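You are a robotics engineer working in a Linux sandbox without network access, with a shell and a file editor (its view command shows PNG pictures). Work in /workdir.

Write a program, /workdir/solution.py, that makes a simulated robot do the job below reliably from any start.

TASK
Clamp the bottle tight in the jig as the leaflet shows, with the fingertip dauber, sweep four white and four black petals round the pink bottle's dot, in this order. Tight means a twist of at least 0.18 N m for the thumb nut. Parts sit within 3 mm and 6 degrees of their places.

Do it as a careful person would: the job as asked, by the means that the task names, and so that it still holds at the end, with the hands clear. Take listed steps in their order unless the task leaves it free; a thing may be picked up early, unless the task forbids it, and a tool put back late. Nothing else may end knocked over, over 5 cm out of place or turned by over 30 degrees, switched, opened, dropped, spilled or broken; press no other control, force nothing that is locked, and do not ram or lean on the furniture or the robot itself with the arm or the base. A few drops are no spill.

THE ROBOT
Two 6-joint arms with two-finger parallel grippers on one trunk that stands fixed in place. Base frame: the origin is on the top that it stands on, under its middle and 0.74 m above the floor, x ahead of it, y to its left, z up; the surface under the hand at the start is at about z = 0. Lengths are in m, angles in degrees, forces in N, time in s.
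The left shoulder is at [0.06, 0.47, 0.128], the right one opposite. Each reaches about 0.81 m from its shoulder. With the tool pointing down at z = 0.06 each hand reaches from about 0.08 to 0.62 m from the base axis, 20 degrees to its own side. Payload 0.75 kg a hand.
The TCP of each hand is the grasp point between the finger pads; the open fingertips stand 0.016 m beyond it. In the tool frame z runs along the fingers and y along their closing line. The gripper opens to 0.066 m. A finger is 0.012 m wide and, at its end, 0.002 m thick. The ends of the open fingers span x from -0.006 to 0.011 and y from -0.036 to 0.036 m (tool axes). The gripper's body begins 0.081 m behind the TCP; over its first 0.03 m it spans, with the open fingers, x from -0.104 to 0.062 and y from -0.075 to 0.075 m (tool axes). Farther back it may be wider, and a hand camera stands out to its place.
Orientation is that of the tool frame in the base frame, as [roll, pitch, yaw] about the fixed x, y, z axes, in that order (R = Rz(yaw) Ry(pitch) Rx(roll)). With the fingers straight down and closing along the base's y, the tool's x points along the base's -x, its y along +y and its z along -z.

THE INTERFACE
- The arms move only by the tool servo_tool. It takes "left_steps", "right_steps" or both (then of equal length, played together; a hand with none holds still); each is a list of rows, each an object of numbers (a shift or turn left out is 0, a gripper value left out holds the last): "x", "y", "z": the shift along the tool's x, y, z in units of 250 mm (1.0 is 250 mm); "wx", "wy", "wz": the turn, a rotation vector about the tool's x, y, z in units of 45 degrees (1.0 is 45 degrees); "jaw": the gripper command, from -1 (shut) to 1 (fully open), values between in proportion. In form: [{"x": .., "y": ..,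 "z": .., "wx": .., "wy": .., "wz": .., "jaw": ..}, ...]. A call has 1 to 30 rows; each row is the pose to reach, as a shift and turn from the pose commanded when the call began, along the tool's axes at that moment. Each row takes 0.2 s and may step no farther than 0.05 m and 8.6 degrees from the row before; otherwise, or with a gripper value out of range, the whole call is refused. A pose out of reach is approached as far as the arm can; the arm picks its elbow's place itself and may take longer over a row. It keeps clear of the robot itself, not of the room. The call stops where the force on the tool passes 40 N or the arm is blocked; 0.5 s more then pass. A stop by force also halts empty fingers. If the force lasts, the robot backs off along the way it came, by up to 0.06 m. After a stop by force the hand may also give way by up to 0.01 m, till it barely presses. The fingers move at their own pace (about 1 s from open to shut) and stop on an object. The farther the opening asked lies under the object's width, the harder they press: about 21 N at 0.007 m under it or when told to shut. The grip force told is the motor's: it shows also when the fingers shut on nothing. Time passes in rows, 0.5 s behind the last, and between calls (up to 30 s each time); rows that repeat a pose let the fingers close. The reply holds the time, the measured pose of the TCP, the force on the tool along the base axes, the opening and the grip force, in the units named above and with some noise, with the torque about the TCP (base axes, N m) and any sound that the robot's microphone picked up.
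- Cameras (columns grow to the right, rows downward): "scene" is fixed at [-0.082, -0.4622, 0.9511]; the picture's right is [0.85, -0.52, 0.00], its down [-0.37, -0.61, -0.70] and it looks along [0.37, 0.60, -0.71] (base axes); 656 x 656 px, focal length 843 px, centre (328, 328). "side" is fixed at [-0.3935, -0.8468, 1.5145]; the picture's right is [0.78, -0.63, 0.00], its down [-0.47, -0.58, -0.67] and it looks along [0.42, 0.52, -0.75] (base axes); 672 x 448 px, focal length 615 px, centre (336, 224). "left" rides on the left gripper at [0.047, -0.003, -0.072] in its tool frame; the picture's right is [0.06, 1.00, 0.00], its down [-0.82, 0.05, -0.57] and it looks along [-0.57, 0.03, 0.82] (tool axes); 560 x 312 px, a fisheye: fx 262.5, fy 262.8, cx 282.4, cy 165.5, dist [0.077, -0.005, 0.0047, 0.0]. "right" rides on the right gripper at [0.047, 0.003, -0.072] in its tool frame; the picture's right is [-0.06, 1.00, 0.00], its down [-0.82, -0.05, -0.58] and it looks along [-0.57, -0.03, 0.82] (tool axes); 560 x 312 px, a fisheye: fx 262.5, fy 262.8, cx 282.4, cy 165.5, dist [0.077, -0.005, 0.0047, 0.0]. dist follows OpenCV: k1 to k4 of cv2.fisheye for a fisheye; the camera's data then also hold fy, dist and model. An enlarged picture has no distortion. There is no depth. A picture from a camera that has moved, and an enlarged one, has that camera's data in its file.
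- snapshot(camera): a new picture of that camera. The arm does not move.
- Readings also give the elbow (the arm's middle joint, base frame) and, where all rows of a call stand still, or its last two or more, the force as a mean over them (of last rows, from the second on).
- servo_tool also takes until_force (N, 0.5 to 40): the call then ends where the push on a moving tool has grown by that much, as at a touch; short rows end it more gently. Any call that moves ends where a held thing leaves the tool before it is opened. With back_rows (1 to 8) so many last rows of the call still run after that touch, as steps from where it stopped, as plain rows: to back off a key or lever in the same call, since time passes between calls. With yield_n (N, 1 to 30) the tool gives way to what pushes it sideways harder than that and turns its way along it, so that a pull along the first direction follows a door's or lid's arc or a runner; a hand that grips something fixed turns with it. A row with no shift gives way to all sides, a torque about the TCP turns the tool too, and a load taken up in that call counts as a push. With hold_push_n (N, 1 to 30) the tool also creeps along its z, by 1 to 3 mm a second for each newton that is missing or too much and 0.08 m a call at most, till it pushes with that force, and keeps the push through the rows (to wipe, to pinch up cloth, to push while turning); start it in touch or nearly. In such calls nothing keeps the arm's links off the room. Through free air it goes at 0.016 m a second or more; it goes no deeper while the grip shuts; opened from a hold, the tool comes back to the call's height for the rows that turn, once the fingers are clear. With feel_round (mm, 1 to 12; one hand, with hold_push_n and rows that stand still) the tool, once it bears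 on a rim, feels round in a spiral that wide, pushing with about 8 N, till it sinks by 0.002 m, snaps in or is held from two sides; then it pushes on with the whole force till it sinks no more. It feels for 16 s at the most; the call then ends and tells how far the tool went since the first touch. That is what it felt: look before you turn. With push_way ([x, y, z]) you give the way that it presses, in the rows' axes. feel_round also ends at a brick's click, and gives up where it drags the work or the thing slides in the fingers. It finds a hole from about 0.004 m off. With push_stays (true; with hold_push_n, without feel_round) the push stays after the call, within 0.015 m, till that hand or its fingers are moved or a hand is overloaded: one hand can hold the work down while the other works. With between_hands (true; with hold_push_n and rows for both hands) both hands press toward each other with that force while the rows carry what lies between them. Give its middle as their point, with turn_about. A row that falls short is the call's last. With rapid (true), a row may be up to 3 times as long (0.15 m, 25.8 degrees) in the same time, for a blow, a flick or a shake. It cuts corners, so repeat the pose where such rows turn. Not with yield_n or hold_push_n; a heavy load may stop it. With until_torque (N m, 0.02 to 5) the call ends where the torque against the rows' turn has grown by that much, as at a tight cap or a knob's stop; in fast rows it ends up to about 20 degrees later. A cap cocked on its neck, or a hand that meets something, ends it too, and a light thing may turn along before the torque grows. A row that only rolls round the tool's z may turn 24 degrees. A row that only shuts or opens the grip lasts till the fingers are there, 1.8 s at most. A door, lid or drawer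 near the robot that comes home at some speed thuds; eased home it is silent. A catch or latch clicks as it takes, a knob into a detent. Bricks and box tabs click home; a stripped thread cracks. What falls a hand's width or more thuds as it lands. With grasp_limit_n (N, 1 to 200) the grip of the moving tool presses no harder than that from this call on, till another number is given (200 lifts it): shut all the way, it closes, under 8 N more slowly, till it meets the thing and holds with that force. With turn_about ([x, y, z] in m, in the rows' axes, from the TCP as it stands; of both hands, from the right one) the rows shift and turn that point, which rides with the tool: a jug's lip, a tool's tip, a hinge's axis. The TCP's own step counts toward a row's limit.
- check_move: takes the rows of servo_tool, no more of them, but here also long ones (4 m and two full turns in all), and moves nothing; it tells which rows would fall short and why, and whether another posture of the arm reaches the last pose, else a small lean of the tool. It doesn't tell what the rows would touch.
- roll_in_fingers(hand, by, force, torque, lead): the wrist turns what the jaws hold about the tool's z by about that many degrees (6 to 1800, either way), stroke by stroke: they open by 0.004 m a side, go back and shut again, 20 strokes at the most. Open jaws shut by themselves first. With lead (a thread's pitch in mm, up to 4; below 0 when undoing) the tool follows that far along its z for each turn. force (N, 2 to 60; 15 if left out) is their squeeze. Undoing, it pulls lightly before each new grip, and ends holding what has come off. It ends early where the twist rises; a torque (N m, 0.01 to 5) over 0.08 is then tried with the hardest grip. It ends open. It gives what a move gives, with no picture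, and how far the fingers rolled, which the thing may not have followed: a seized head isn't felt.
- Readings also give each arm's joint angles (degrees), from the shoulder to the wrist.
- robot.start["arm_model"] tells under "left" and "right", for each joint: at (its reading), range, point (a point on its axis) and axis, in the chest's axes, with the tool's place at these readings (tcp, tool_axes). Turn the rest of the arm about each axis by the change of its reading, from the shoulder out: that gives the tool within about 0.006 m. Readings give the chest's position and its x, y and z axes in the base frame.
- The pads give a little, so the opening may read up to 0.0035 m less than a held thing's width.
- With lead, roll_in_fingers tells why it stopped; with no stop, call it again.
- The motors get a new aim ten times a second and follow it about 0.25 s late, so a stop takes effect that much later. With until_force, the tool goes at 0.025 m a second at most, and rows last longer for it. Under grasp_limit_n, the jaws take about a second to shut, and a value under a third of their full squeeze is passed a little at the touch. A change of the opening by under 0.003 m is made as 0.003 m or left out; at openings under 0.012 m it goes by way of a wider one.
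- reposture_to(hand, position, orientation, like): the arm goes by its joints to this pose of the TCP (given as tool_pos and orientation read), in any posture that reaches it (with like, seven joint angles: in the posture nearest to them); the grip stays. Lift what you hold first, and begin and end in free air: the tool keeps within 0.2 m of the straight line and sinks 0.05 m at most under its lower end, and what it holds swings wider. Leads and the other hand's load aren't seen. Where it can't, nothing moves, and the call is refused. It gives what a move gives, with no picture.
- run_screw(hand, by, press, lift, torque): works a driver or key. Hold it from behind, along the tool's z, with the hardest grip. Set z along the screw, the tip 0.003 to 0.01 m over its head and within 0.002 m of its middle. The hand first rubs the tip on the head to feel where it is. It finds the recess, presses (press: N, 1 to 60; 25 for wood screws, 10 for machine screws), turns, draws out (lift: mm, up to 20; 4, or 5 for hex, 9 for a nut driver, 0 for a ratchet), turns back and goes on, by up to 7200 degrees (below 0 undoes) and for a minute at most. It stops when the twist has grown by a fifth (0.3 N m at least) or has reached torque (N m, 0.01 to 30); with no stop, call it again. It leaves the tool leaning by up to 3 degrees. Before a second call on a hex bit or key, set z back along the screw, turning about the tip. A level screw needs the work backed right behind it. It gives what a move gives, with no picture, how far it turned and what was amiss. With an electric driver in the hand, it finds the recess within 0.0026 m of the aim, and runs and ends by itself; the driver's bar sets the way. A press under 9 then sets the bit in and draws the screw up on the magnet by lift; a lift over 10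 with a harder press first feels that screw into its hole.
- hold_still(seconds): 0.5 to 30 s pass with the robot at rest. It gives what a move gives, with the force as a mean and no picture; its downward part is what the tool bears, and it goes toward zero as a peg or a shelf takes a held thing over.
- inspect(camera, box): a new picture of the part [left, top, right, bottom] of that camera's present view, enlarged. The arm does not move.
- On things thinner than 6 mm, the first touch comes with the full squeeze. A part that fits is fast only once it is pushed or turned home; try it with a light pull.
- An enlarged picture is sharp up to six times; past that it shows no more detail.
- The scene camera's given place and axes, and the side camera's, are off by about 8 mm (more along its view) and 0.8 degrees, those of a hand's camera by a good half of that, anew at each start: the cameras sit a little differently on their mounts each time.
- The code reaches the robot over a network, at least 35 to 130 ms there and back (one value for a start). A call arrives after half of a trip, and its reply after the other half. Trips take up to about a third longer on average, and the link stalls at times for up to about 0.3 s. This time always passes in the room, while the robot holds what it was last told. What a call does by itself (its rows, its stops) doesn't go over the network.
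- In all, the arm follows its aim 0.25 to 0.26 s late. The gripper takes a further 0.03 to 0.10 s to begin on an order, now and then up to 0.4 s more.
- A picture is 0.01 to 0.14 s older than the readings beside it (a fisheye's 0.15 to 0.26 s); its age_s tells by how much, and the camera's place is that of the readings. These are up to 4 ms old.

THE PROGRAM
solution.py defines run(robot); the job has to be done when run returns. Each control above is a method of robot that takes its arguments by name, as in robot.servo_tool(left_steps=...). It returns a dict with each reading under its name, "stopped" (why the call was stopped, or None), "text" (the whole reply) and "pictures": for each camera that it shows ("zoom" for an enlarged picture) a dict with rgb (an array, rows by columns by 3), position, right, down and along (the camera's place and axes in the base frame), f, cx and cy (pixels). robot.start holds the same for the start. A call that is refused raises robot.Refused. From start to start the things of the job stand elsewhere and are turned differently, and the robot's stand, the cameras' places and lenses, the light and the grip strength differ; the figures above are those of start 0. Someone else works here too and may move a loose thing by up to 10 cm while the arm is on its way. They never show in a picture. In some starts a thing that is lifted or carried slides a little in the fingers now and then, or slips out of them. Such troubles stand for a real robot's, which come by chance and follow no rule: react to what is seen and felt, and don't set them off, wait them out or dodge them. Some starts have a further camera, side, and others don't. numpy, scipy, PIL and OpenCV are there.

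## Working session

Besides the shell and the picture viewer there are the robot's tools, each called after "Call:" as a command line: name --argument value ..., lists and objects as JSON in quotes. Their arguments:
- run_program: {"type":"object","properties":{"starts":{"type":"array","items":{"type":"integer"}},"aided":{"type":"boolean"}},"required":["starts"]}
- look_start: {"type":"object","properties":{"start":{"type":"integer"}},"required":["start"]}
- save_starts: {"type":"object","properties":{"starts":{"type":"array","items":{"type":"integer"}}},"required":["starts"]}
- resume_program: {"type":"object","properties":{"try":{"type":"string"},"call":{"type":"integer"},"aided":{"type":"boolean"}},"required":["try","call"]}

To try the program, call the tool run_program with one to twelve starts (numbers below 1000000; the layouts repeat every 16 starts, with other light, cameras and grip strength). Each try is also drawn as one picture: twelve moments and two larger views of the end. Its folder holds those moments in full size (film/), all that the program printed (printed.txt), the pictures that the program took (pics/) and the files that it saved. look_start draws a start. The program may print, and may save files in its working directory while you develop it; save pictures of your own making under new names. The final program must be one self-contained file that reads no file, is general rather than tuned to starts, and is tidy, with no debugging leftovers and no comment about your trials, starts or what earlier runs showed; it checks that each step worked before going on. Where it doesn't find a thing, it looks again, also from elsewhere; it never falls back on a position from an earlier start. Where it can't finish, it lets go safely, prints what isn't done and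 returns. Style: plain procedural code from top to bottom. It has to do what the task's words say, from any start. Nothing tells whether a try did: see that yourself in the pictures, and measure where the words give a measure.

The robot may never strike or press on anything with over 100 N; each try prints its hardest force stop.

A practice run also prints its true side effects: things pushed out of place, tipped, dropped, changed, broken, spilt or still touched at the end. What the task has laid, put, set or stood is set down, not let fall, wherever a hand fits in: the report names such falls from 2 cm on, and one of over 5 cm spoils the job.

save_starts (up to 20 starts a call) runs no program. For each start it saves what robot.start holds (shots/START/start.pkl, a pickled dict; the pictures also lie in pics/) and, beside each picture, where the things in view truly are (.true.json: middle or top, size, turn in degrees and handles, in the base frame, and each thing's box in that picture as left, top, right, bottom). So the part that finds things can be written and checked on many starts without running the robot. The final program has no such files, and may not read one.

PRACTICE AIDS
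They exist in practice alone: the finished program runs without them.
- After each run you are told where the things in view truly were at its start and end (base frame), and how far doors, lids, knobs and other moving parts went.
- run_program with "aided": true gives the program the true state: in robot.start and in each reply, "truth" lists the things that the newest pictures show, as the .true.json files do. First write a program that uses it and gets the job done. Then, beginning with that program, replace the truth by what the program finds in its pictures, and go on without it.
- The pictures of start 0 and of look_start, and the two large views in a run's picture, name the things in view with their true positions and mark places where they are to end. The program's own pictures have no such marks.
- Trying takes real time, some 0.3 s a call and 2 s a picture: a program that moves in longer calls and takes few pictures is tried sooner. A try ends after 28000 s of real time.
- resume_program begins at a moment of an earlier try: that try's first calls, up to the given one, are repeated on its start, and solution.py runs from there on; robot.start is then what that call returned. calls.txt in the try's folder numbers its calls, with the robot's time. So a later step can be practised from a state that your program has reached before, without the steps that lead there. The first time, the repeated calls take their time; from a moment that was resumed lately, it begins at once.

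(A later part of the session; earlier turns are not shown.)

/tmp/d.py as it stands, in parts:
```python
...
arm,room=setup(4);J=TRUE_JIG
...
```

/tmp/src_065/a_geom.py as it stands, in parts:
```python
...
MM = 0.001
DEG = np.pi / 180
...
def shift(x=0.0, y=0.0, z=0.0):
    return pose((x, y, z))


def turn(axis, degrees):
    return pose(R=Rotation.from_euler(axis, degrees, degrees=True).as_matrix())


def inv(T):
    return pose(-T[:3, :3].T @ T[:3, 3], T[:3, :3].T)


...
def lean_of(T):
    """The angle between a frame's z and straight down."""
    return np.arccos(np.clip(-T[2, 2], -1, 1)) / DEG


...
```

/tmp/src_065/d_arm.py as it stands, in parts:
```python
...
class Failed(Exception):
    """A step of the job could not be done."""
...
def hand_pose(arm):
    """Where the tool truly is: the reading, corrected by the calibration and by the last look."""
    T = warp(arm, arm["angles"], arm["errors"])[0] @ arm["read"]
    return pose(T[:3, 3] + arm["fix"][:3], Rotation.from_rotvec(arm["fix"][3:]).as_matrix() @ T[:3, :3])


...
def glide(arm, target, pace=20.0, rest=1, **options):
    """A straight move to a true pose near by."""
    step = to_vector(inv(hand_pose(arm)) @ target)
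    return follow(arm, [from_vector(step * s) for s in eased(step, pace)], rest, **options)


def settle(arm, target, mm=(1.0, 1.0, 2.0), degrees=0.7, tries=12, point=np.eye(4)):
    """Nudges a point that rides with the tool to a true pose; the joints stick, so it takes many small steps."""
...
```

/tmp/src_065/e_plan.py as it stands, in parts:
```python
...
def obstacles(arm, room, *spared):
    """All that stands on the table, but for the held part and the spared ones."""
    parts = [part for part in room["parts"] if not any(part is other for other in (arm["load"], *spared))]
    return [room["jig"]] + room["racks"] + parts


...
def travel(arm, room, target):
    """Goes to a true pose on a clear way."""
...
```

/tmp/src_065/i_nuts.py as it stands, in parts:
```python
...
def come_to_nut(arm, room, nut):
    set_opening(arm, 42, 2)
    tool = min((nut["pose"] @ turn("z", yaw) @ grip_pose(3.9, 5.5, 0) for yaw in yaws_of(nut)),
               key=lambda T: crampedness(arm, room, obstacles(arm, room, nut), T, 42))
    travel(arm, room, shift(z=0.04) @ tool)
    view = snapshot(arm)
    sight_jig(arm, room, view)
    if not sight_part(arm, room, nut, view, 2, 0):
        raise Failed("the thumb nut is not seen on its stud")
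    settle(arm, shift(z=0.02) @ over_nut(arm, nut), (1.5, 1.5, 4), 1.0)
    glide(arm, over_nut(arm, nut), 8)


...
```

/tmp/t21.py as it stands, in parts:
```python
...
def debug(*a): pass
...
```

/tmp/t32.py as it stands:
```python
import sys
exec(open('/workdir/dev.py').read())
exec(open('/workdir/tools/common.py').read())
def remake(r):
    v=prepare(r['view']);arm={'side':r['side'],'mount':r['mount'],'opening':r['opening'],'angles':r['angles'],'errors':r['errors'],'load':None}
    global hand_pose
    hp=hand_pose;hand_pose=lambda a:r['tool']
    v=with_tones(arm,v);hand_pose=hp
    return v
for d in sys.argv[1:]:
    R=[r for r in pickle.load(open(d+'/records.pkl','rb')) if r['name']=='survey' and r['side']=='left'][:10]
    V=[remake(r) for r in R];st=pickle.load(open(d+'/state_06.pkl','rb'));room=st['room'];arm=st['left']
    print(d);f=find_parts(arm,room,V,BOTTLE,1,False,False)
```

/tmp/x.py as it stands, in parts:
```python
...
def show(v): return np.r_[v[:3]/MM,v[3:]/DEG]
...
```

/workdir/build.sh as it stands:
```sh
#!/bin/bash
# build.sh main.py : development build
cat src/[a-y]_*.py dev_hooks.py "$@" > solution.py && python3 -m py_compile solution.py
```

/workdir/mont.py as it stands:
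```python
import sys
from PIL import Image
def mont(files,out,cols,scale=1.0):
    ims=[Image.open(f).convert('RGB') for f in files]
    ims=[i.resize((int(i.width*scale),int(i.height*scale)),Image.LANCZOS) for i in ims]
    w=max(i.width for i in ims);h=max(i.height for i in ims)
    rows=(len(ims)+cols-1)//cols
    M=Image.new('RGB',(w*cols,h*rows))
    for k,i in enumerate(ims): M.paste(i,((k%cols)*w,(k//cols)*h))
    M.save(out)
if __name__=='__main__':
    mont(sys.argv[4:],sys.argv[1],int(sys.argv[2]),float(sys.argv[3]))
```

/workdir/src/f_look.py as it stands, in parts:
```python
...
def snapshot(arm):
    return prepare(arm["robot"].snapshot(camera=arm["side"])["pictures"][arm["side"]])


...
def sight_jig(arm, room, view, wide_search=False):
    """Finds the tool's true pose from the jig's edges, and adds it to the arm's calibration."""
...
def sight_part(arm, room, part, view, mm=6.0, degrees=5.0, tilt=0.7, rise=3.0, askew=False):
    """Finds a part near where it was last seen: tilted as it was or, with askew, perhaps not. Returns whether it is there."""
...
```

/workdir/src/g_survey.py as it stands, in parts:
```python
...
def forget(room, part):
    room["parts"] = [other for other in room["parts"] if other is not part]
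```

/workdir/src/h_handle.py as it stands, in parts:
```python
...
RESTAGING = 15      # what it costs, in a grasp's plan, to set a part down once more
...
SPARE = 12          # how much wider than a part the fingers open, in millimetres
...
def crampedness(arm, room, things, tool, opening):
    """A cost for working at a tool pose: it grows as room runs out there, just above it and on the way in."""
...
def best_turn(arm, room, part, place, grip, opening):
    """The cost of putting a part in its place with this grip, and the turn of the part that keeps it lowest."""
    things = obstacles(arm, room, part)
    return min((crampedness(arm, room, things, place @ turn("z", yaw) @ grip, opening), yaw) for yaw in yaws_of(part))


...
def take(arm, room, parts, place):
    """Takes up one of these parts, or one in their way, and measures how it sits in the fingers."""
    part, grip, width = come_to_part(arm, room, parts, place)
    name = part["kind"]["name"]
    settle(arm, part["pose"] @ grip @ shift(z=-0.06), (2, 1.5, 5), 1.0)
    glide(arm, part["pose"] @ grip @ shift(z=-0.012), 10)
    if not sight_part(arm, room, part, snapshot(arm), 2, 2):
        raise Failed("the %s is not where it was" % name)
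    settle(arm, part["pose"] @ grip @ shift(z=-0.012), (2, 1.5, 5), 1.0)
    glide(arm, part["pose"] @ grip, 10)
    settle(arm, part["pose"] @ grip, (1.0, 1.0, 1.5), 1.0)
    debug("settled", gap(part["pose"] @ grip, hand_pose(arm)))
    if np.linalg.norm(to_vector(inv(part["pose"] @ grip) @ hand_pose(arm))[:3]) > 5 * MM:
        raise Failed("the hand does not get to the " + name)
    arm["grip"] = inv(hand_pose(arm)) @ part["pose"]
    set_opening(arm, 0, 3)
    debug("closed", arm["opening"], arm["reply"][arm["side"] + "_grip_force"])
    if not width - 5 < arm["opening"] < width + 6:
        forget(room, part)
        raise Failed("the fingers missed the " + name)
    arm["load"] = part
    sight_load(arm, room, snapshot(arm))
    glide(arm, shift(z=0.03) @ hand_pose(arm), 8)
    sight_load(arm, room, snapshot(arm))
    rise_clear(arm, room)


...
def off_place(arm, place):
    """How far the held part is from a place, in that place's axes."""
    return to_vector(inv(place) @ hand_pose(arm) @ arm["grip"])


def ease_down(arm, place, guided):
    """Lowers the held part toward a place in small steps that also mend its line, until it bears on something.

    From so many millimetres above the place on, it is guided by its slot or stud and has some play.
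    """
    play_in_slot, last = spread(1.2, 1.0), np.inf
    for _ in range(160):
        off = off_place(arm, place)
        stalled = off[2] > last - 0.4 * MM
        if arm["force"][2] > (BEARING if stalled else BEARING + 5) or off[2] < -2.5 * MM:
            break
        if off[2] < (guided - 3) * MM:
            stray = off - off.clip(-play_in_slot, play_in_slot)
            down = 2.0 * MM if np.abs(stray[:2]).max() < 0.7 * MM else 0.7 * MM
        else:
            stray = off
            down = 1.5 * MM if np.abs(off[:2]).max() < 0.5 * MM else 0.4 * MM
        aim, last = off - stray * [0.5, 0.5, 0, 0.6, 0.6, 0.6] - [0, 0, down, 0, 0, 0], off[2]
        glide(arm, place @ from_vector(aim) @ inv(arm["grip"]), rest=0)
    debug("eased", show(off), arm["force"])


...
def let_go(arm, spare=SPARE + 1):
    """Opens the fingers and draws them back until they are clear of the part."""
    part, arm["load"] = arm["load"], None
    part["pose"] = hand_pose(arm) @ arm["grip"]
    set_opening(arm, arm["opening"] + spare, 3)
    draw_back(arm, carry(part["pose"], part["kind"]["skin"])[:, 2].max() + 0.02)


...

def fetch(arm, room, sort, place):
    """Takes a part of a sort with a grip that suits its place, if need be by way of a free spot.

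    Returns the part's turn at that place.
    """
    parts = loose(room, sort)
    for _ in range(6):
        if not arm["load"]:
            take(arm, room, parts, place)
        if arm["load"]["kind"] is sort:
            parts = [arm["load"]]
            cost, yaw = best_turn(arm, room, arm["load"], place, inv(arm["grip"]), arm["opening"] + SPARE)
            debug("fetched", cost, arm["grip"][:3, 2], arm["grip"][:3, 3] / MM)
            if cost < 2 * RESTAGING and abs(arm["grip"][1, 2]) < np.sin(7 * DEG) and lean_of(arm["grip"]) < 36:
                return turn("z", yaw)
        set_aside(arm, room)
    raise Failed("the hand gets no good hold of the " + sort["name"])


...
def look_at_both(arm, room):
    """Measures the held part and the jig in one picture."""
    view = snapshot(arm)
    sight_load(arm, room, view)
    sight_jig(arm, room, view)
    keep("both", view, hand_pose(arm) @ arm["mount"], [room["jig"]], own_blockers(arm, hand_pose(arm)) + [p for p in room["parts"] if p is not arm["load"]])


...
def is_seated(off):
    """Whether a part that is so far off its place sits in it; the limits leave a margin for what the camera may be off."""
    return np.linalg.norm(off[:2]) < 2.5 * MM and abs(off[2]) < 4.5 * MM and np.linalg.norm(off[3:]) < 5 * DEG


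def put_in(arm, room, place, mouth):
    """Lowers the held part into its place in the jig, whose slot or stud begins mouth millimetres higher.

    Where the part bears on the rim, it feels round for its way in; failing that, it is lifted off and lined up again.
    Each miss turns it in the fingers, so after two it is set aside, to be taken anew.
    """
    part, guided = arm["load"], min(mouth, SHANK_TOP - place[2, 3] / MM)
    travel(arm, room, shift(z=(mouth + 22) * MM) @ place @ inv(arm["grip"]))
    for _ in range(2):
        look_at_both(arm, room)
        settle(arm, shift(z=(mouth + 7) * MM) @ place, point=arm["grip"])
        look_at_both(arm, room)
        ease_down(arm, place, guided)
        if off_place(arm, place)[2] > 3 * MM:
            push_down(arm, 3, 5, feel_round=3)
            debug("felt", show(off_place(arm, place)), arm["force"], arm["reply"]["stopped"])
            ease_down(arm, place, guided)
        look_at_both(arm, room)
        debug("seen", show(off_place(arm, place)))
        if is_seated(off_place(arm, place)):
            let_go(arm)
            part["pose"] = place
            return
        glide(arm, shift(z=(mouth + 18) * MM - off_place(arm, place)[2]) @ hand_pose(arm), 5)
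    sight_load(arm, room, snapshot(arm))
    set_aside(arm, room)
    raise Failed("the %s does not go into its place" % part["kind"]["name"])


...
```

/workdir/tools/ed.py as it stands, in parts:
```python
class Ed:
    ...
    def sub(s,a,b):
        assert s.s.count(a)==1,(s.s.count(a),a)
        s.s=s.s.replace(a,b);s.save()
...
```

```bash
cd /workdir && cat > /tmp/e66.py <<'EOF'
import sys
sys.path.insert(0,'tools')
from ed import Ed
e = Ed('h_handle.py')
e.sub('''    if not sight_part(arm, room, part, snapshot(arm), 2, 2):
        raise Failed("the %s is not where it was" % name)''','''    if not sight_part(arm, room, part, snapshot(arm), 2, 2):
        forget(room, part)
        raise Failed("the %s is not where it was" % name)''')
e.sub('''def fetch(arm, room, sort, place):''','''def good_hold(arm, room, place, leeway=1.0):
    """Whether the held part, as it now sits between the fingers, can be put in a place."""
    grip = arm["grip"]
    cost = crampedness(arm, room, obstacles(arm, room, arm["load"]), place @ inv(grip), arm["opening"] + SPARE)
    debug("hold", cost, grip[:3, 2], grip[:3, 3] / MM)
    return max(cost / (2 * RESTAGING), abs(grip[1, 2]) / np.sin(7 * DEG), lean_of(grip) / 36) < leeway


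def fetch(arm, room, sort, place):''')
e.sub('''            cost, yaw = best_turn(arm, room, arm["load"], place, inv(arm["grip"]), arm["opening"] + SPARE)
            debug("fetched", cost, arm["grip"][:3, 2], arm["grip"][:3, 3] / MM)
            if cost < 2 * RESTAGING and abs(arm["grip"][1, 2]) < np.sin(7 * DEG) and lean_of(arm["grip"]) < 36:
                return turn("z", yaw)''','''            turned = turn("z", best_turn(arm, room, arm["load"], place, inv(arm["grip"]), arm["opening"] + SPARE)[1])
            if good_hold(arm, room, place @ turned):
                return turned''')
e.sub('''    for _ in range(2):
        look_at_both(arm, room)
        settle(arm, shift(z=(mouth + 7) * MM) @ place, point=arm["grip"])''','''    for _ in range(2):
        look_at_both(arm, room)
        if not good_hold(arm, room, place, 1.3):
            raise Failed("the %s has turned in the fingers" % part["kind"]["name"])
        settle(arm, shift(z=(mouth + 7) * MM) @ place, point=arm["grip"])''')
e.sub('''        debug("seen", show(off_place(arm, place)))
        if is_seated(off_place(arm, place)):
            let_go(arm)''','''        off = off_place(arm, place)
        debug("seen", show(off))
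        if np.linalg.norm(off[:2]) < 4 * MM and abs(off[2]) < 4.5 * MM:
            let_go(arm)''')
e.sub('''        glide(arm, shift(z=(mouth + 18) * MM - off_place(arm, place)[2]) @ hand_pose(arm), 5)''','''        glide(arm, shift(z=(mouth + 18) * MM - off[2]) @ hand_pose(arm), 5)''')
e = Ed('i_nuts.py')
e.sub('''    travel(arm, room, shift(z=0.04) @ tool)
    view = snapshot(arm)
    sight_jig(arm, room, view)
    if not sight_part(arm, room, nut, view, 2, 0):
        raise Failed("the thumb nut is not seen on its stud")
''','''    for height in (0.04, 0.025, 0.06):
        travel(arm, room, shift(z=height) @ tool)
        view = snapshot(arm)
        sight_jig(arm, room, view)
        if sight_part(arm, room, nut, view, 2, 0):
            break
    else:
        raise Failed("the thumb nut is not seen on its stud")
''')
EOF
cat tools/ed.py; python3 /tmp/e66.py; cat src/d_arm.py src/e_plan.py
```

```text
class Ed:
    def __init__(s,p): s.p='/workdir/src/'+p;s.s=open(s.p).read()
    def rep(s,a,b,new):
        i=s.s.index(a);s.s=s.s[:i]+new+(s.s[s.s.index(b,i+1):] if b else '');s.save()
    def sub(s,a,b):
        assert s.s.count(a)==1,(s.s.count(a),a)
        s.s=s.s.replace(a,b);s.save()
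    def add(s,t): s.s+=t;s.save()
    def save(s): open(s.p,'w').write(s.s)

# ---------------------------------------------------------------- the arms

JOINTS = [0, 1, 3, 4, 5, 6]            # the third of the seven readings belongs to no joint
DOWN = pose(R=np.diag([-1.0, 1.0, -1.0]))
FULL_OPENING, EMPTY = 66.0, 6.0        # millimetres; fingers that shut further than EMPTY hold nothing
WRIST_REACH = 0.597                    # from the shoulder, with the elbow still a little bent
TIPS = shift(3.9 * MM, 0, 15.5 * MM)   # the point between the fingertips, in the tool's frame
# What is unknown about an arm: six joint offsets (degrees), the sag of shoulder, elbow and
# wrist (degrees per N m), and the place of its foot beside the jig (mm).
ERROR_SPREAD = np.r_[2.0, 2.0, 2.0, 3.0, 3.0, 3.0, 0.2, 0.4, 1.0, 1.0, 20.0, 20.0, 1.0]


class Failed(Exception):
    """A step of the job could not be done."""


def new_arm(robot, side):
    first = robot.start
    arm = {"robot": robot, "side": side, "model": first["arm_model"][side], "errors": np.zeros(len(ERROR_SPREAD)),
           "error_doubt": np.diag(ERROR_SPREAD ** 2), "sightings": [], "fix": np.zeros(6), "load": None,
           "chest": pose(first["chest position"], np.array(first["chest axes"]).T)}
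    note(arm, first)
    arm["mount"] = inv(arm["read"]) @ prepare(first["pictures"][side])["told"]
    arm["home"] = arm["angles"]
    arm["foot"] = carry(arm["chest"], arm["model"]["point"][0]) * [1, 1, 0]
    return arm


def note(arm, reply):
    side = arm["side"]
    arm["reply"] = reply
    arm["read"] = pose(reply[side + "_tool_pos"],
                       Rotation.from_euler("xyz", reply[side + "_orientation"], degrees=True).as_matrix())
    arm["angles"] = np.array(reply[side + "_joint angles"])[JOINTS]
    arm["opening"] = reply[side + "_opening"] / MM
    arm["force"] = np.array(reply.get(side + "_mean force", reply[side + "_force"]))
    return reply


def forward(arm, angles):
    """Tool poses, joint axes and points on them, for rows of six joint angles."""
    model, angles = arm["model"], np.atleast_2d(angles)
    T = np.tile(arm["chest"], (len(angles), 1, 1))
    axes, points = [], []
    for column, k in enumerate(JOINTS):
        axis, point = unit(np.array(model["axis"][k])), np.array(model["point"][k])
        axes.append(T[:, :3, :3] @ axis)
        points.append(T[:, :3, :3] @ point + T[:, :3, 3])
        step = np.tile(np.eye(4), (len(angles), 1, 1))
        step[:, :3, :3] = Rotation.from_rotvec(np.outer(angles[:, column] - model["at"][k], axis) * DEG).as_matrix()
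        step[:, :3, 3] = point - step[:, :3, :3] @ point
        T = T @ step
    tool = pose(model["tcp"], Rotation.from_matrix(np.array(model["tool_axes"]).T).as_matrix())
    return T @ tool, np.stack(axes, 1), np.stack(points, 1)


def warp(arm, angles, errors):
    """Transforms from the tool's pose as read to its true pose, for rows of joint angles."""
    tools, axes, points = forward(arm, angles)
    hand = tools[:, :3, :3] @ [-0.015, 0, -0.11] + tools[:, :3, 3]
    masses = ((0.8, (points[:, 1] + points[:, 2]) / 2, 1), (0.9, (points[:, 2] + points[:, 4]) / 2, 2), (0.75, hand, 4))
    bent = np.atleast_2d(angles) + errors[:6]
    for joint, sag in zip((1, 2, 3, 4), errors[6:10]):
        for mass, middle, last in masses:
            if joint <= last:
                bent[:, joint] += sag * (np.cross(middle - points[:, joint], [0, 0, -9.8 * mass]) * axes[:, joint]).sum(1)
    return pose(errors[10:] * MM) @ forward(arm, bent)[0] @ np.linalg.inv(tools)


def true_pose(arm, angles):
    return warp(arm, angles, arm["errors"])[0] @ forward(arm, angles)[0][0]


def hand_pose(arm):
    """Where the tool truly is: the reading, corrected by the calibration and by the last look."""
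    T = warp(arm, arm["angles"], arm["errors"])[0] @ arm["read"]
    return pose(T[:3, 3] + arm["fix"][:3], Rotation.from_rotvec(arm["fix"][3:]).as_matrix() @ T[:3, :3])


def correct(arm, true):
    """Takes over a true pose of the tool that was seen in a picture."""
    T = warp(arm, arm["angles"], arm["errors"])[0] @ arm["read"]
    arm["fix"] = np.r_[true[:3, 3] - T[:3, 3], to_vector(true @ inv(T))[3:]]


def pose_doubt(arm):
    """Covariance of the tool's true pose, in its own frame."""
    base = warp(arm, arm["angles"], arm["errors"])[0] @ arm["read"]
    rates = np.stack([to_vector(inv(base) @ warp(arm, arm["angles"], arm["errors"] + 0.01 * step)[0] @ arm["read"])
                      for step in np.eye(len(ERROR_SPREAD))], 1) / 0.01
    return rates @ arm["error_doubt"] @ rates.T + np.diag(spread(1.0, 0.3) ** 2)


def calibrate(arm):
    """Fits the arm's errors to all the tool poses that were seen against the jig."""
    angles, reads, trues, weights = (np.array(column) for column in zip(*arm["sightings"]))

    def misses(errors):
        gaps = np.linalg.inv(trues) @ warp(arm, angles, errors) @ reads
        gaps = np.c_[gaps[:, :3, 3], Rotation.from_matrix(gaps[:, :3, :3]).as_rotvec()]
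        return np.r_[np.einsum("kij,kj->ki", weights, gaps).ravel(), errors / ERROR_SPREAD]

    result = least_squares(misses, arm["errors"], loss="soft_l1", f_scale=2.0)
    arm["errors"], arm["error_doubt"] = result.x, np.linalg.inv(result.jac.T @ result.jac)


def joint_rates(arm, angles):
    """How the tool shifts and turns, in the base's axes, for each degree of each joint."""
    tools, axes, points = forward(arm, angles)
    return np.r_[np.cross(axes[0], tools[0, :3, 3] - points[0]).T, axes[0].T] * DEG


def overreach(arm, angles):
    """For rows of joint angles, how far they are beyond a safe range (degrees) or reach (mm); below zero within both."""
    low, high = np.array(arm["model"]["range"])[JOINTS].T
    points = forward(arm, angles)[2]
    beyond = np.maximum(low + 3 - angles, angles - high + 3).max(-1)
    return np.maximum(beyond, (np.linalg.norm(points[:, 4] - points[:, 1], axis=1) - WRIST_REACH) / MM)


def angles_for(arm, target):
    """Joint angles that put the tool at a true pose with the elbow up, or None if it is out of reach."""
    bearing = np.arctan2(*(target[:3, 3] - 0.19 * target[:3, 2] - arm["foot"])[1::-1]) / DEG
    angles = np.array([arm["model"]["axis"][0][2] * bearing, 10.0, 100.0, 0.0, 70.0, 0.0])
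    tools, axes, _ = forward(arm, angles)
    angles[5] = wrap(heading(inv(tools[0]) @ target) * np.sign(axes[0, 5] @ tools[0, :3, 2]))
    for _ in range(20):
        tool = true_pose(arm, angles)
        gap = np.r_[target[:3, 3] - tool[:3, 3], to_vector(target @ inv(tool))[3:]]
        if np.abs(gap).max() < 1e-4:
            angles[5] = wrap(angles[5])
            return angles if overreach(arm, angles)[0] < 0 else None
        rates = joint_rates(arm, angles)
        step = np.linalg.solve(rates.T @ rates + 1e-9 * np.eye(6), rates.T @ gap)
        angles = angles + step * min(1, 25 / np.abs(step).max())
    return None


def row(step):
    return dict(zip(("x", "y", "z", "wx", "wy", "wz"), map(float, np.r_[step[:3] / 0.25, step[3:] / DEG / 45])))


def play(arm, rows, **options):
    """Plays rows. Unless options ask for a stop, a stop means that the hand has met or lost something."""
    try:
        reply = note(arm, arm["robot"].servo_tool(**{arm["side"] + "_steps": rows}, **options))
    except arm["robot"].Refused as refusal:
        raise Failed("a move of the %s arm was refused: %s" % (arm["side"], refusal))
    if reply["stopped"] and not options:
        raise Failed("the %s arm %s" % (arm["side"], reply["stopped"].split(";")[0]))
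    return reply


def follow(arm, path, rest=1, **options):
    """Plays tool poses, given relative to the present one, in as few calls as they need."""
    path, origin = list(path) + [path[-1]] * rest, np.eye(4)
    for first in range(0, len(path), 30):
        reply = play(arm, [row(to_vector(inv(origin) @ T)) for T in path[first:first + 30]], **options)
        origin = path[first:first + 30][-1]
        if reply["stopped"]:
            break
    return reply


def eased(step, pace=20.0, spin=6.0):
    """Shares of a step, row by row, that start and end gently: pace mm and spin degrees a row at most."""
    count = int(np.ceil(1.3 * max(np.linalg.norm(step[:3]) / MM / pace, np.linalg.norm(step[3:]) / DEG / spin, 0.1)))
    s = np.arange(1, count + 1) / count
    return s - 0.3 * np.sin(2 * np.pi * s) / (2 * np.pi)


def glide(arm, target, pace=20.0, rest=1, **options):
    """A straight move to a true pose near by."""
    step = to_vector(inv(hand_pose(arm)) @ target)
    return follow(arm, [from_vector(step * s) for s in eased(step, pace)], rest, **options)


def settle(arm, target, mm=(1.0, 1.0, 2.0), degrees=0.7, tries=12, point=np.eye(4)):
    """Nudges a point that rides with the tool to a true pose; the joints stick, so it takes many small steps."""
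    for count in range(tries + 1):
        now = hand_pose(arm) @ point
        gap = np.r_[target[:3, 3] - now[:3, 3], to_vector(target @ inv(now))[3:]]
        if (np.abs(to_vector(inv(target) @ now)) <= spread(np.array(mm), np.array(degrees))).all():
            return True
        if count < tries:
            gap *= np.r_[0.55, 0.55, 0.8, 0.5, 0.5, 0.5] if count else 0.8
            aim = pose(now[:3, 3] + gap[:3], Rotation.from_rotvec(gap[3:]).as_matrix() @ now[:3, :3])
            glide(arm, aim @ inv(point), rest=0)
    return False


def set_opening(arm, millimetres, rows=1, **options):
    jaw = float(np.clip(2 * millimetres / FULL_OPENING - 1, -1, 1))
    return play(arm, [{"jaw": jaw}] * rows, **options)


# ---------------------------------------------------------------- keeping clear

ROOMY = 0.02      # the distance from everything that long moves keep


def finger_solids(opening, grow):
    sections = (((8.9, -1), (0, 2), 15.5), ((20, -21), (5, 26), -39), ((26, -28), (6, 34), -52), ((20, -28), (8, 34), -80))
    return [solid([(x, side * (opening / 2 + y), z) for xs, ys, z in piece for x in xs for y in ys], grow)
            for side in (1, -1) for piece in (sections[:2], sections[1:])]


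@cache
def hand_skin(opening):
    """Points on the fingers, the rail, the camera, the mount opposite it and the wrist, in the tool's frame."""
    body = (((-28, 26), (-75, 75), (-115, -81)), ((35, 62), (-12, 12), (-88, -64)),
            ((-104, -55), (-23, 23), (-140, -98)), ((-32, 32), (-35, 35), (-230, -115)))
    return np.concatenate([skin(finger_solids(opening, 0), 6), skin([block(*ranges) for ranges in body], 13)])


def distance_to(things, clouds):
    """For each cloud of points, its least distance from the things' solids; below zero where it reaches into one."""
    least = np.full(len(clouds), ROOMY + 0.025)
    points, owners = clouds.reshape(-1, 3), np.repeat(np.arange(len(clouds)), clouds.shape[1])
    low, high = points.min(0), points.max(0)
    for thing in things:
        for body in thing["shape"]["solids"]:
            corners = carry(thing["pose"], body["corners"])
            start, end = corners.min(0) - least.max(), corners.max(0) + least.max()
            if (start < high).all() and (end > low).all():
                near = ((points > start) & (points < end)).all(1)
                gaps = carry(inv(thing["pose"]), points[near]) @ body["planes"][:, :3].T + body["planes"][:, 3]
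                np.minimum.at(least, owners[near], gaps.max(1))
    return least


def obstacles(arm, room, *spared):
    """All that stands on the table, but for the held part and the spared ones."""
    parts = [part for part in room["parts"] if not any(part is other for other in (arm["load"], *spared))]
    return [room["jig"]] + room["racks"] + parts


def off_foot(points):
    """How far points, given from the arm's foot, are from the space that the robot keeps free round that foot."""
    radius, height = np.hypot(points[..., 0], points[..., 1]), points[..., 2]
    return np.minimum(np.maximum(radius - 0.106, height - 0.076), np.maximum(radius - 0.068, height - 0.17)).min(-1)


def clearance(arm, room, angles, things, opening, cargo=None):
    """For rows of joint angles, how far the hand, points that it carries and the arm's links are from everything."""
    tools, axes, points = forward(arm, angles)
    true = warp(arm, angles, arm["errors"]) @ tools
    own = hand_skin(round(opening))
    hand = (own if cargo is None else np.concatenate([own, cargo])) @ true[:, :3, :3].transpose(0, 2, 1) + true[:, None, :3, 3]
    own = own @ tools[:, :3, :3].transpose(0, 2, 1) + tools[:, None, :3, 3]
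    shoulder, elbow, wrist = points[:, 1], points[:, 2], points[:, 4]
    knee = shoulder + Rotation.from_rotvec(-11.3 * DEG * axes[:, 1]).apply(elbow - shoulder)
    links = np.concatenate([np.linspace(shoulder, knee, 16, axis=1), np.linspace(elbow, wrist, 12, axis=1)], 1)
    upper_arm = np.linalg.norm(own[:, ::5, None] - links[:, None, :12:2], axis=-1).min((1, 2)) - 0.05
    foot_error = arm["errors"][10:] * MM
    return np.min([distance_to(things + room["walls"], hand), distance_to(room["walls"], links + foot_error) - 0.022,
                   hand[..., 2].min(1) + 0.007, upper_arm, off_foot(own - arm["foot"]),
                   off_foot(hand - arm["foot"] - foot_error) + 0.008], 0)


def cargo_of(arm):
    return carry(arm["grip"], arm["load"]["kind"]["skin"]) if arm["load"] else None


def swing(arm, goal):
    """A move in which all joints turn evenly to the goal's angles."""
    fine = forward(arm, np.linspace(arm["angles"], goal, 21))[0]
    length, angle = (20 * max(np.linalg.norm(to_vector(inv(a) @ b)[part]) for a, b in zip(fine, fine[1:]))
                     for part in (slice(3), slice(3, 6)))
    shares = eased(np.r_[length, 0, 0, angle, 0, 0], 28 if length > 0.08 else 28 / 3, 8.0)
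    arm["fix"] = np.zeros(6)
    follow(arm, inv(fine[0]) @ forward(arm, arm["angles"] + np.outer(shares, goal - arm["angles"]))[0])


def stations(a, b):
    """Joint angles at short intervals on an even move."""
    return np.linspace(a, b, int(np.abs(b - a)[:5].max() / 1.5 + abs(b - a)[5] / 8) + 3)


def way_out(arm, start, hub, measure):
    """Joint angles on the roomiest short way from start to the hub, found step by step on a lattice."""
    moves = np.array([move for move in product((-1, 0, 1), (-1, 0, 1), (0, 1)) if any(move)])
    least = min(measure(start)[0] - 0.0015, 0.003)
    hub = np.r_[hub[:5], start[5]]
    queue, visited = [(0.0, 0.0, (0, 0, 0), [tuple(start)])], set()
    while queue and len(visited) < 500:
        _, cost, cell, way = heappop(queue)
        if cell not in visited:
            visited.add(cell)
            here = np.array(way[-1])
            if measure(here)[0] > ROOMY and measure(stations(here, hub)).min() > ROOMY:
                return np.array(way + [hub])
            steps = np.linalg.solve(joint_rates(arm, here), np.c_[moves * 0.012, 0 * moves].T).T * [1, 1, 1, 1, 1, 0]
            steps *= np.minimum(1, 10 / np.abs(steps).max(1, keepdims=True))
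            gaps = np.minimum(measure(here + steps / 2), measure(here + steps))
            costs = cost + np.linalg.norm(moves, axis=1) * (1 + 4 * (1 - gaps / ROOMY).clip(0) ** 2)
            remaining = np.linalg.norm(forward(arm, here + steps)[0][:, :3, 3] - forward(arm, hub)[0][0, :3, 3], axis=1)
            for k in np.flatnonzero((gaps > least) & (overreach(arm, here + steps) < max(overreach(arm, here)[0], 0))):
                heappush(queue, (costs[k] + 2 * remaining[k] / 0.012, costs[k], tuple(cell + moves[k]),
                                 way + [tuple(here + steps[k])]))
    raise Failed("the %s arm finds no clear way" % arm["side"])


def find_way(arm, room, goal):
    """Joint angles to pass on a clear way to the goal: by a hub in free air, with all short cuts that are as safe."""
    things, cargo = obstacles(arm, room), cargo_of(arm)

    def measure(angles):
        return clearance(arm, room, angles, things, arm["opening"], cargo)

    if measure(stations(arm["angles"], goal)).min() > ROOMY:
        return [goal]
    inward = unit(room["jig"]["pose"][:3, 3] - arm["foot"])
    hub = angles_for(arm, pose(arm["foot"] + 0.33 * inward + [0, 0, 0.25]) @ DOWN)
    way = np.concatenate([way_out(arm, arm["angles"], hub, measure), way_out(arm, goal, hub, measure)[::-1]])
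    gaps, passed = measure(way).clip(None, ROOMY), [0]
    while passed[-1] < len(way) - 1:
        for k in range(len(way) - 1, passed[-1], -1):
            cut = stations(way[passed[-1]], way[k])
            nearest = np.linalg.norm(cut[:, None, :3] - way[passed[-1]:k + 1, :3], axis=-1).argmin(1)
            if k == passed[-1] + 1 or (measure(cut) > gaps[passed[-1] + nearest] - 0.002).all():
                passed.append(k)
                break
    debug("way with", len(passed) - 2, "vias; gaps", gaps[passed] / MM)
    return way[passed[1:]]


def travel(arm, room, target):
    """Goes to a true pose on a clear way."""
    goal = angles_for(arm, target)
    if goal is None:
        raise Failed("a pose is out of the %s arm's reach" % arm["side"])
    for angles in find_way(arm, room, goal):
        swing(arm, angles)


def go_home(arm, room):
    for angles in find_way(arm, room, arm["home"]):
        swing(arm, angles)
```

```bash
cd /workdir && cat /tmp/t37.py; cat sum.sh; cat step.sh; grep -n "Trouble" runs/065_start45/printed.txt
```

```text
exec(open('/tmp/t32.py').read().split('for d in')[0])
import json
d='runs/065_start45'
st=pickle.load(open(d+'/state_07.pkl','rb'));arm=st['left'];room=st['room']
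lens=pickle.load(open(d+'/records.pkl','rb'))[-1]
lens=[r for r in pickle.load(open(d+'/records.pkl','rb')) if r['side']=='left'][0]['view']
def keep(name,view,camera,things,blockers=()): ims.append(draw(view,camera,things,blockers,1))
ims=[]
for f in sys.argv[1:]:
    v=prepare({**lens,'rgb':np.array(Image.open(f).convert('RGB'))})
    arm['load']={'shape':SADDLE['shape'],'kind':SADDLE};arm['opening']=10.9;arm['grip']=inv(grip_pose(24,25,0));room['parts']=[]
    try: sight_load(arm,room,v)
    except Failed as e: print(e)
tile(ims,'/tmp/a.png',3)
#!/bin/bash
# sum.sh run : steps and troubles of each start
for d in $(ls -d runs/$1_start* | sort -t t -k3 -n); do echo "## $d"; awk '/^=====/{s=$2" "$3" "$4" "$5" "$6" "$7" "$8" "$9" "$10" "$11; sub(/attempt/,"a",s); last=$0} /^Trouble|^Stopped|^The bottle|^FAILED/{print "  ["s"] "$0} END{print "  "last}' $d/log.txt | cut -c1-200; tail -3 $d/printed.txt; done
#!/bin/bash
# step.sh rundir from [to] : log of steps
awk -v a=$2 -v b=${3:-$2} '/^=====/{on=($2>=a && $2<=b)} on' runs/$1/log.txt | awk '/^   \[k/{printf " %s",$1;next}{printf "\n%s",$0}' | sed 's/  */ /g; s/stopped in row [0-9]* (\w* hand): //; s/; the commanded pose is now the measured one//' | cut -c1-150; echo
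```

```bash
cd /workdir && ./build.sh tools/common.py; python3 /tmp/t37.py runs/065_start45/pics/093_left.png runs/065_start45/pics/095_left.png 2>&1 | tail -20; ls runs/065_start45/pics | sed -n 90,100p
```

```text
      located 0.00 of 188
      located 0.00 of 198
      located 0.00 of 177
      located 0.00 of 0
      located 0.00 of 116
      located 0.00 of 175
load match 0.00 of 177 [  7.63  -2.82  -2.67 -17.03   3.05  12.53] saddle tinge 0.00
the saddle has slipped in the fingers
      located 0.00 of 194
      located 0.00 of 140
      located 0.00 of 131
      located 0.00 of 139
      located 0.00 of 153
      located 0.00 of 135
load match 0.00 of 131 [ -0.72   3.39  -0.3   10.12   3.52 -17.8 ] saddle tinge 0.00
the saddle has slipped in the fingers
099_left.png
1029_left.json
1029_left.png
102_left.json
102_left.png
1031_left.json
1031_left.png
1037_left.json
1037_left.png
1039_left.json
1039_left.png
```

```bash
cd /workdir && grep -n "Trouble" runs/065_start45/log.txt | head; ./step.sh 065_start45 7 8 | head -60
```

```text
77:Trouble: the left arm stopped in row 2 (left hand): the force on the tool passed its limit at 40 N (the readings are from after the stop)
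125:Trouble: the saddle is not where it was
166:Trouble: the saddle is not where it was
198:Trouble: the saddle is not where it was
249:Trouble: the saddle is not where it was
671:Trouble: the left arm stopped in row 2 (left hand): the held thing left the tool
719:Trouble: the thumb nut is not seen on its stud
734:Trouble: the thumb nut is not seen on its stud
749:Trouble: the thumb nut is not seen on its stud
764:Trouble: the thumb nut is not seen on its stud

===== 7 fit_part saddle (0, -105, 6.0) 12 attempt 0 call 81 t 168.6
grasp [ 81.74 150.07 -93.79] 1.3 180 (0, 0, 0)
grasp [-164.85 76.25 73.97] 1.0 0 (0, 0, 0)
way with 1 vias; gaps [20. 20. 20.]
saddle match 0.99 of 218 [-0.74 -0.56 -1.49 0.01 0.17 0.98] [k001]
saddle match 0.96 of 218 [ 0.01 -0.14 0.97 -0.02 0.08 -0.01] [k002]
settled [ 0.69 0.17 0.49 -0.2 -0.21 -0.49]
closed 10.9 25.4
load match 0.92 of 196 [-0.53 0.02 -1.46 -0.39 0.11 -0.13] [k003]
load match 0.97 of 196 [-0.13 0. 0.09 -0.16 -0.54 -0.39] [k004]
fetched 0.6916490471461176 [ 0. -0.01 -1. ] [-21.47 -0.01 38.52]
 located 0.27 of 155
 located 0.53 of 128
load match 0.68 of 102 [ -3.41 -0.18 -18.29 0.72 41.34 -0.67] [k005]
jig match 0.80 of 396 [ 0.39 0.81 0.48 0.22 -0.13 0.19] [k006]
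Trouble: the left arm the force on the tool passed its limit at 40 N (the readings are from after the stop)
way with 1 vias; gaps [20. 20. 20.]
jig match 0.96 of 252 [-1.15 0.25 -0.38 0.19 -0.11 0.02]
jig match 0.90 of 406 [-1.39 -0.62 0.19 -0.14 0.07 -0.23]
jig match 0.88 of 259 [ 0.1 0.37 -0.35 0.18 0.02 -0.08]
jig match 0.98 of 247 [-0.1 0.15 0.16 0.05 0.03 -0. ]
jig match 0.97 of 586 [ 0.05 -0.84 -0.61 -0. 0.04 -0.22]
jig match 0.99 of 324 [-0.43 -0.31 -0.02 -0.01 -0.04 0.04]
jig match 1.00 of 294 [ 0.33 0.4 0.16 0.04 -0.02 0.05]
jig match 0.92 of 513 [-0.68 0.5 -0.05 0.05 0.09 0.01]
jig match 0.76 of 70 [ 0.38 -0.09 -0.01 -0.01 0.1 0.08]
jig match 0.99 of 126 [-0.32 -0.17 -0.07 0.14 0.09 0.09]
 bottle [154.51 -7.28 40. -0. -0. -90.13] peak 0.88 score 0.96
 end stop [ 154.82 275.31 4. -0. -0. -179.12] peak 0.73 score 0.76
 end stop [ 155.31 375.52 4. -0. -0. -179.14] peak 0.70 score 0.80
 saddle [ -97.7 -105.81 0. -0. 0. 1.57] peak 0.82 score 0.82
 clamp bar [ -5.7 427.56 0. 0. 0. 121.42] peak 0.82 score 0.93
 neck rest [-47.72 322.85 0. -0. 0. -12.94] peak 0.75 score 0.83
 thumb nut [177.35 178.86 0. -0. 0. 95.2 ] peak 0.74 score 0.77
 thumb nut [ 218.34 428.22 0. -0. -0. -152.78] peak 0.49 score 0.70
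 thumb nut [ -6.33 514.06 3.67 47.09 -20.75 122.01] peak 0.30 score -0.16
 thumb nut [-125.12 322.1 17. 110.07 -142.43 0. ] peak 0.26 score 0.33
 thumb nut [336.37 512.69 11.84 -38.42 -73.48 -39.94] peak 0.25 score 0.05
 thumb nut [-177.44 268.53 17. -45.02 -174.28 0. ] peak 0.18 score 0.28
 thumb nut [212.99 530.48 10.26 36.32 -39.09 93.91] peak 0.16 score -0.11
 thumb nut [ 72.38 521.88 17. 103.83 -147.04 0. ] peak 0.16 score -0.20
===== 8 fit_part saddle (0, -105, 6.0) 12 attempt 1 call 126 t 269.8
jig match 0.89 of 522 [ 0.16 0.9 -0.41 0.2 -0.05 0.23]
 located 0.62 of 171
 located 0.63 of 163
saddle match 0.62 of 171 [ 4.12 -0.16 -6.88 -0.1 0.3 0.56] [k007]
jig match 0.94 of 592 [ 0.27 -0.31 0.49 0.02 -0.29 -0.09]
 located 0.60 of 195
 located 0.62 of 164
saddle match 0.60 of 195 [ 4.9 -0.27 -3.56 -0.67 -0.44 1.15] [k008]
jig match 0.96 of 654 [ 0.14 -0.11 0.23 0.01 -0.08 -0.01]
 located 0.76 of 176
 located 0.64 of 165
saddle match 0.76 of 176 [16.51 0.34 -1.5 0.69 0.65 -0.21] [k009]
grasp [ -16.51 -105.34 179.78] 1.8 180 (0, 0, 0)
grasp [ -97.7 -105.81 1.57] 12.8 180 (0, 0, 0)
saddle match 0.67 of 192 [-8.65 -0.69 -0.54 0.31 0.05 -0.14] [k010]
saddle match 0.63 of 193 [ 0.06 0.79 -0.63 0.55 0.32 -0.4 ] [k011]
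Trouble: the saddle is not where it was
```

View /tmp/a.png

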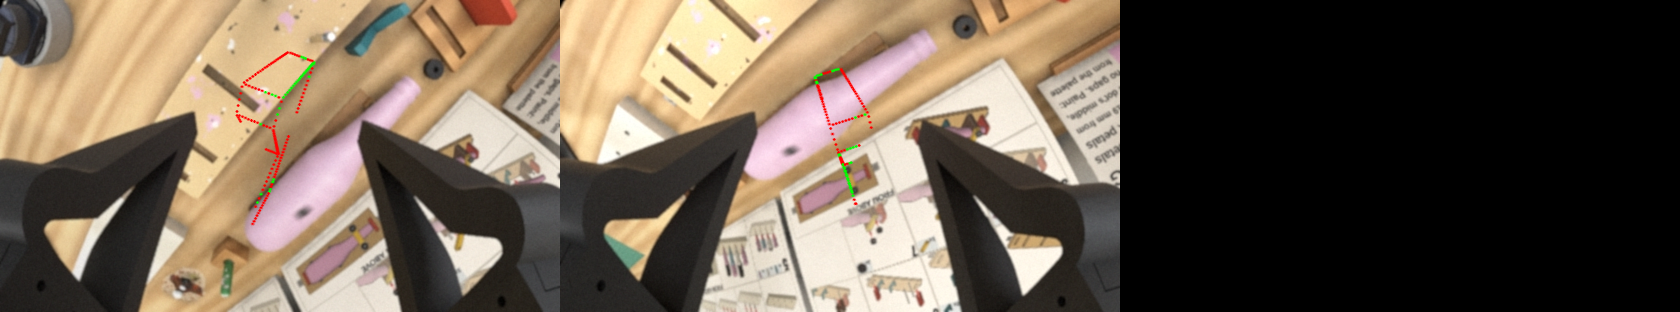

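```bash
cd /workdir && sed -n 80,112p runs/065_start45/calls.txt | cut -c1-150; ls runs/065_start45/pics | grep png | sort -n | sed -n 38,60p
```

```text
80 168.6 s servo_tool
81 168.7 s snapshot
82 200.8 s servo_tool
83 205.5 s servo_tool
84 208.3 s servo_tool
85 208.4 s snapshot
86 209.7 s servo_tool
87 211.9 s servo_tool
88 212.0 s snapshot
89 213.7 s servo_tool
90 215.1 s servo_tool
91 215.2 s snapshot
92 217.4 s servo_tool
93 217.6 s snapshot
94 222.4 s servo_tool
95 222.6 s snapshot
96 227.2 s servo_tool
97 228.2 s servo_tool
98 229.5 s servo_tool
99 231.1 s hold_still
100 232.7 s servo_tool
101 234.5 s servo_tool
102 236.0 s servo_tool
103 237.4 s servo_tool
104 238.8 s servo_tool
105 240.2 s servo_tool
106 244.0 s servo_tool
107 246.4 s servo_tool
108 246.5 s snapshot
109 248.5 s servo_tool
110 248.6 s snapshot
111 250.5 s servo_tool
112 250.6 s snapshot
083_left.png
086_left.png
088_left.png
090_left.png
093_left.png
095_left.png
097_left.png
099_left.png
102_left.png
107_left.png
111_left.png
114_left.png
116_left.png
118_left.png
133_left.png
135_left.png
137_left.png
139_left.png
142_left.png
144_left.png
146_left.png
148_left.png
150_left.png
```

```bash
cd /workdir && python3 mont.py /tmp/a.png 4 0.7 $(ls runs/065_start45/pics/*_left.png | sort -V | sed -n 22,33p); ls runs/065_start45/pics/*_left.png | sort -V | sed -n 22,33p
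```

```text
runs/065_start45/pics/107_left.png
runs/065_start45/pics/111_left.png
runs/065_start45/pics/114_left.png
runs/065_start45/pics/116_left.png
runs/065_start45/pics/118_left.png
runs/065_start45/pics/133_left.png
runs/065_start45/pics/135_left.png
runs/065_start45/pics/137_left.png
runs/065_start45/pics/139_left.png
runs/065_start45/pics/142_left.png
runs/065_start45/pics/144_left.png
runs/065_start45/pics/146_left.png
```

View /tmp/a.png

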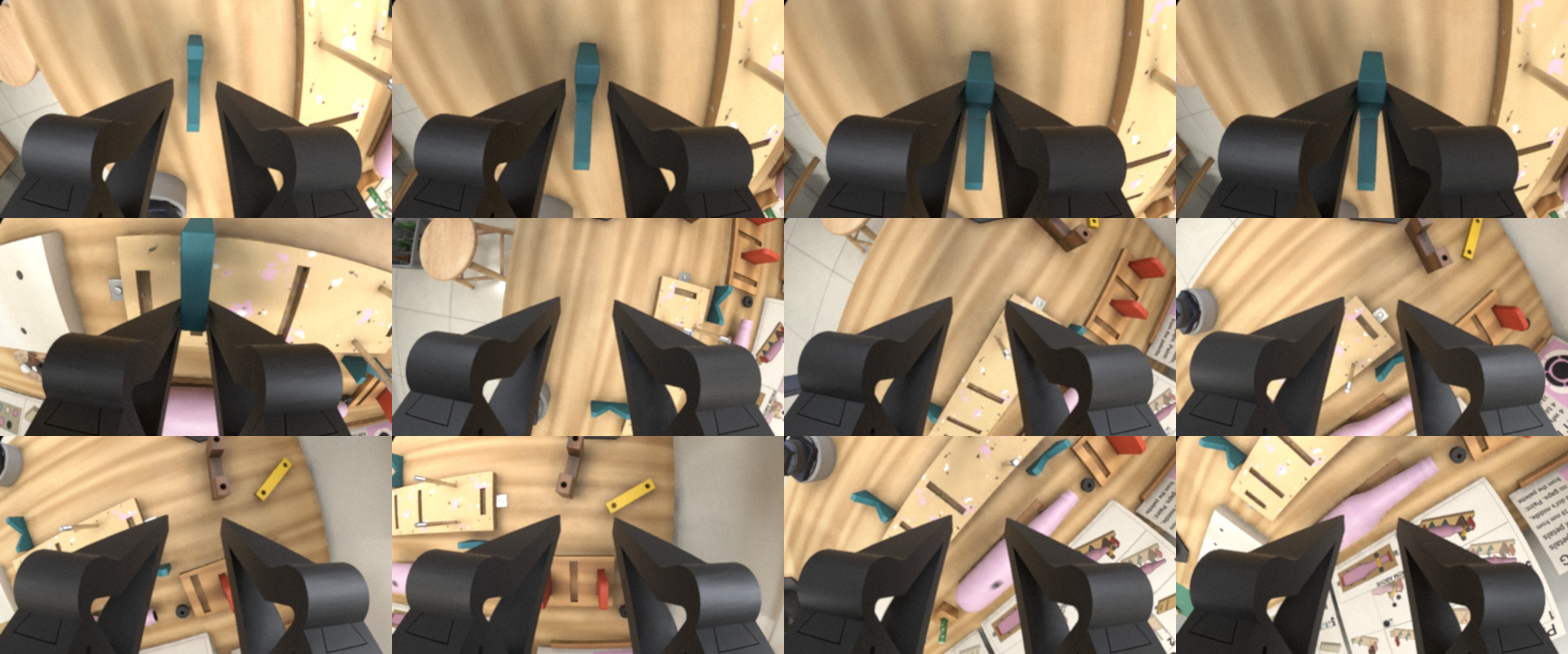

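```bash
cd /workdir && python3 /tmp/t37.py runs/065_start45/pics/116_left.png runs/065_start45/pics/118_left.png 2>&1 | tail -20
```

```text
load match 0.97 of 196 [-1.34 -0.17 -1.8  -0.35 -0.25 -0.03] saddle tinge 0.99
      located 0.41 of 176
      located 0.00 of 127
      located 0.67 of 67
      located 0.00 of 174
      located 0.75 of 68
      located 0.00 of 81
load match 0.75 of 68 [  3.92   0.73  -1.16  -2.02 145.38  -6.18] saddle tinge 0.90
```

View /tmp/a.png

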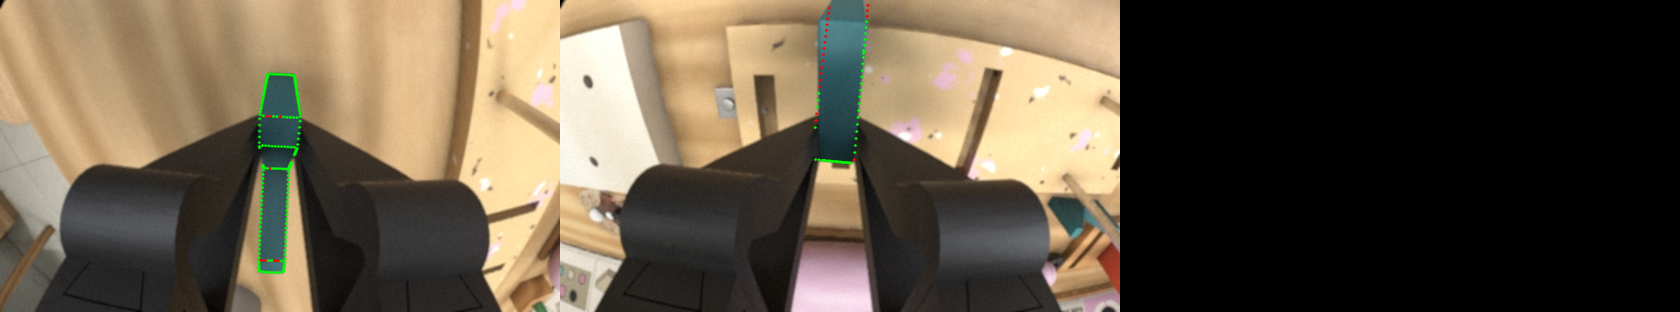

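```bash
cd /workdir && ./build.sh tools/common.py && python3 -c "import ast;ast.parse(open('solution.py').read())" && python3 tools/strip.py /tmp/final.py && cp -r src /tmp/src_066
```

```text
shadows x in shift
shadows z in shift
shadows z in rectangle
shadows x in ring
shadows z in ring
shadows x in plate_edges
shadows z in plate_edges
shadows x in block
shadows z in block
shadows x in slab
shadows z in slab
shadows x in jig_shape
shadows x in stop_shape
shadows z in stop_shape
shadows x in rest_shape
shadows x in bar_shape
shadows ends in bottle_shape
shadows x in holder_shape
shadows x in project
shadows z in project
shadows ends in hidden
shadows x in finger_solids
shadows z in finger_solids
shadows x in finger_edges
shadows z in finger_edges
shadows tilt in sight_part
shadows z in level
shadows x in find_walls
shadows z in find_walls
shadows tilt in find_posture
shadows z in find_parts
shadows x in find_paints
shadows x in grip_pose
shadows z in grip_pose
shadows x in righting_grips
shadows z in righting_grips
shadows x in plan_grasp
shadows z in plan_grasp
shadows turned in fetch
shadows tilt in laid
shadows tilt in lay_bottle
shadows x in run
2313 lines; longest 139 over 130: 8
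```

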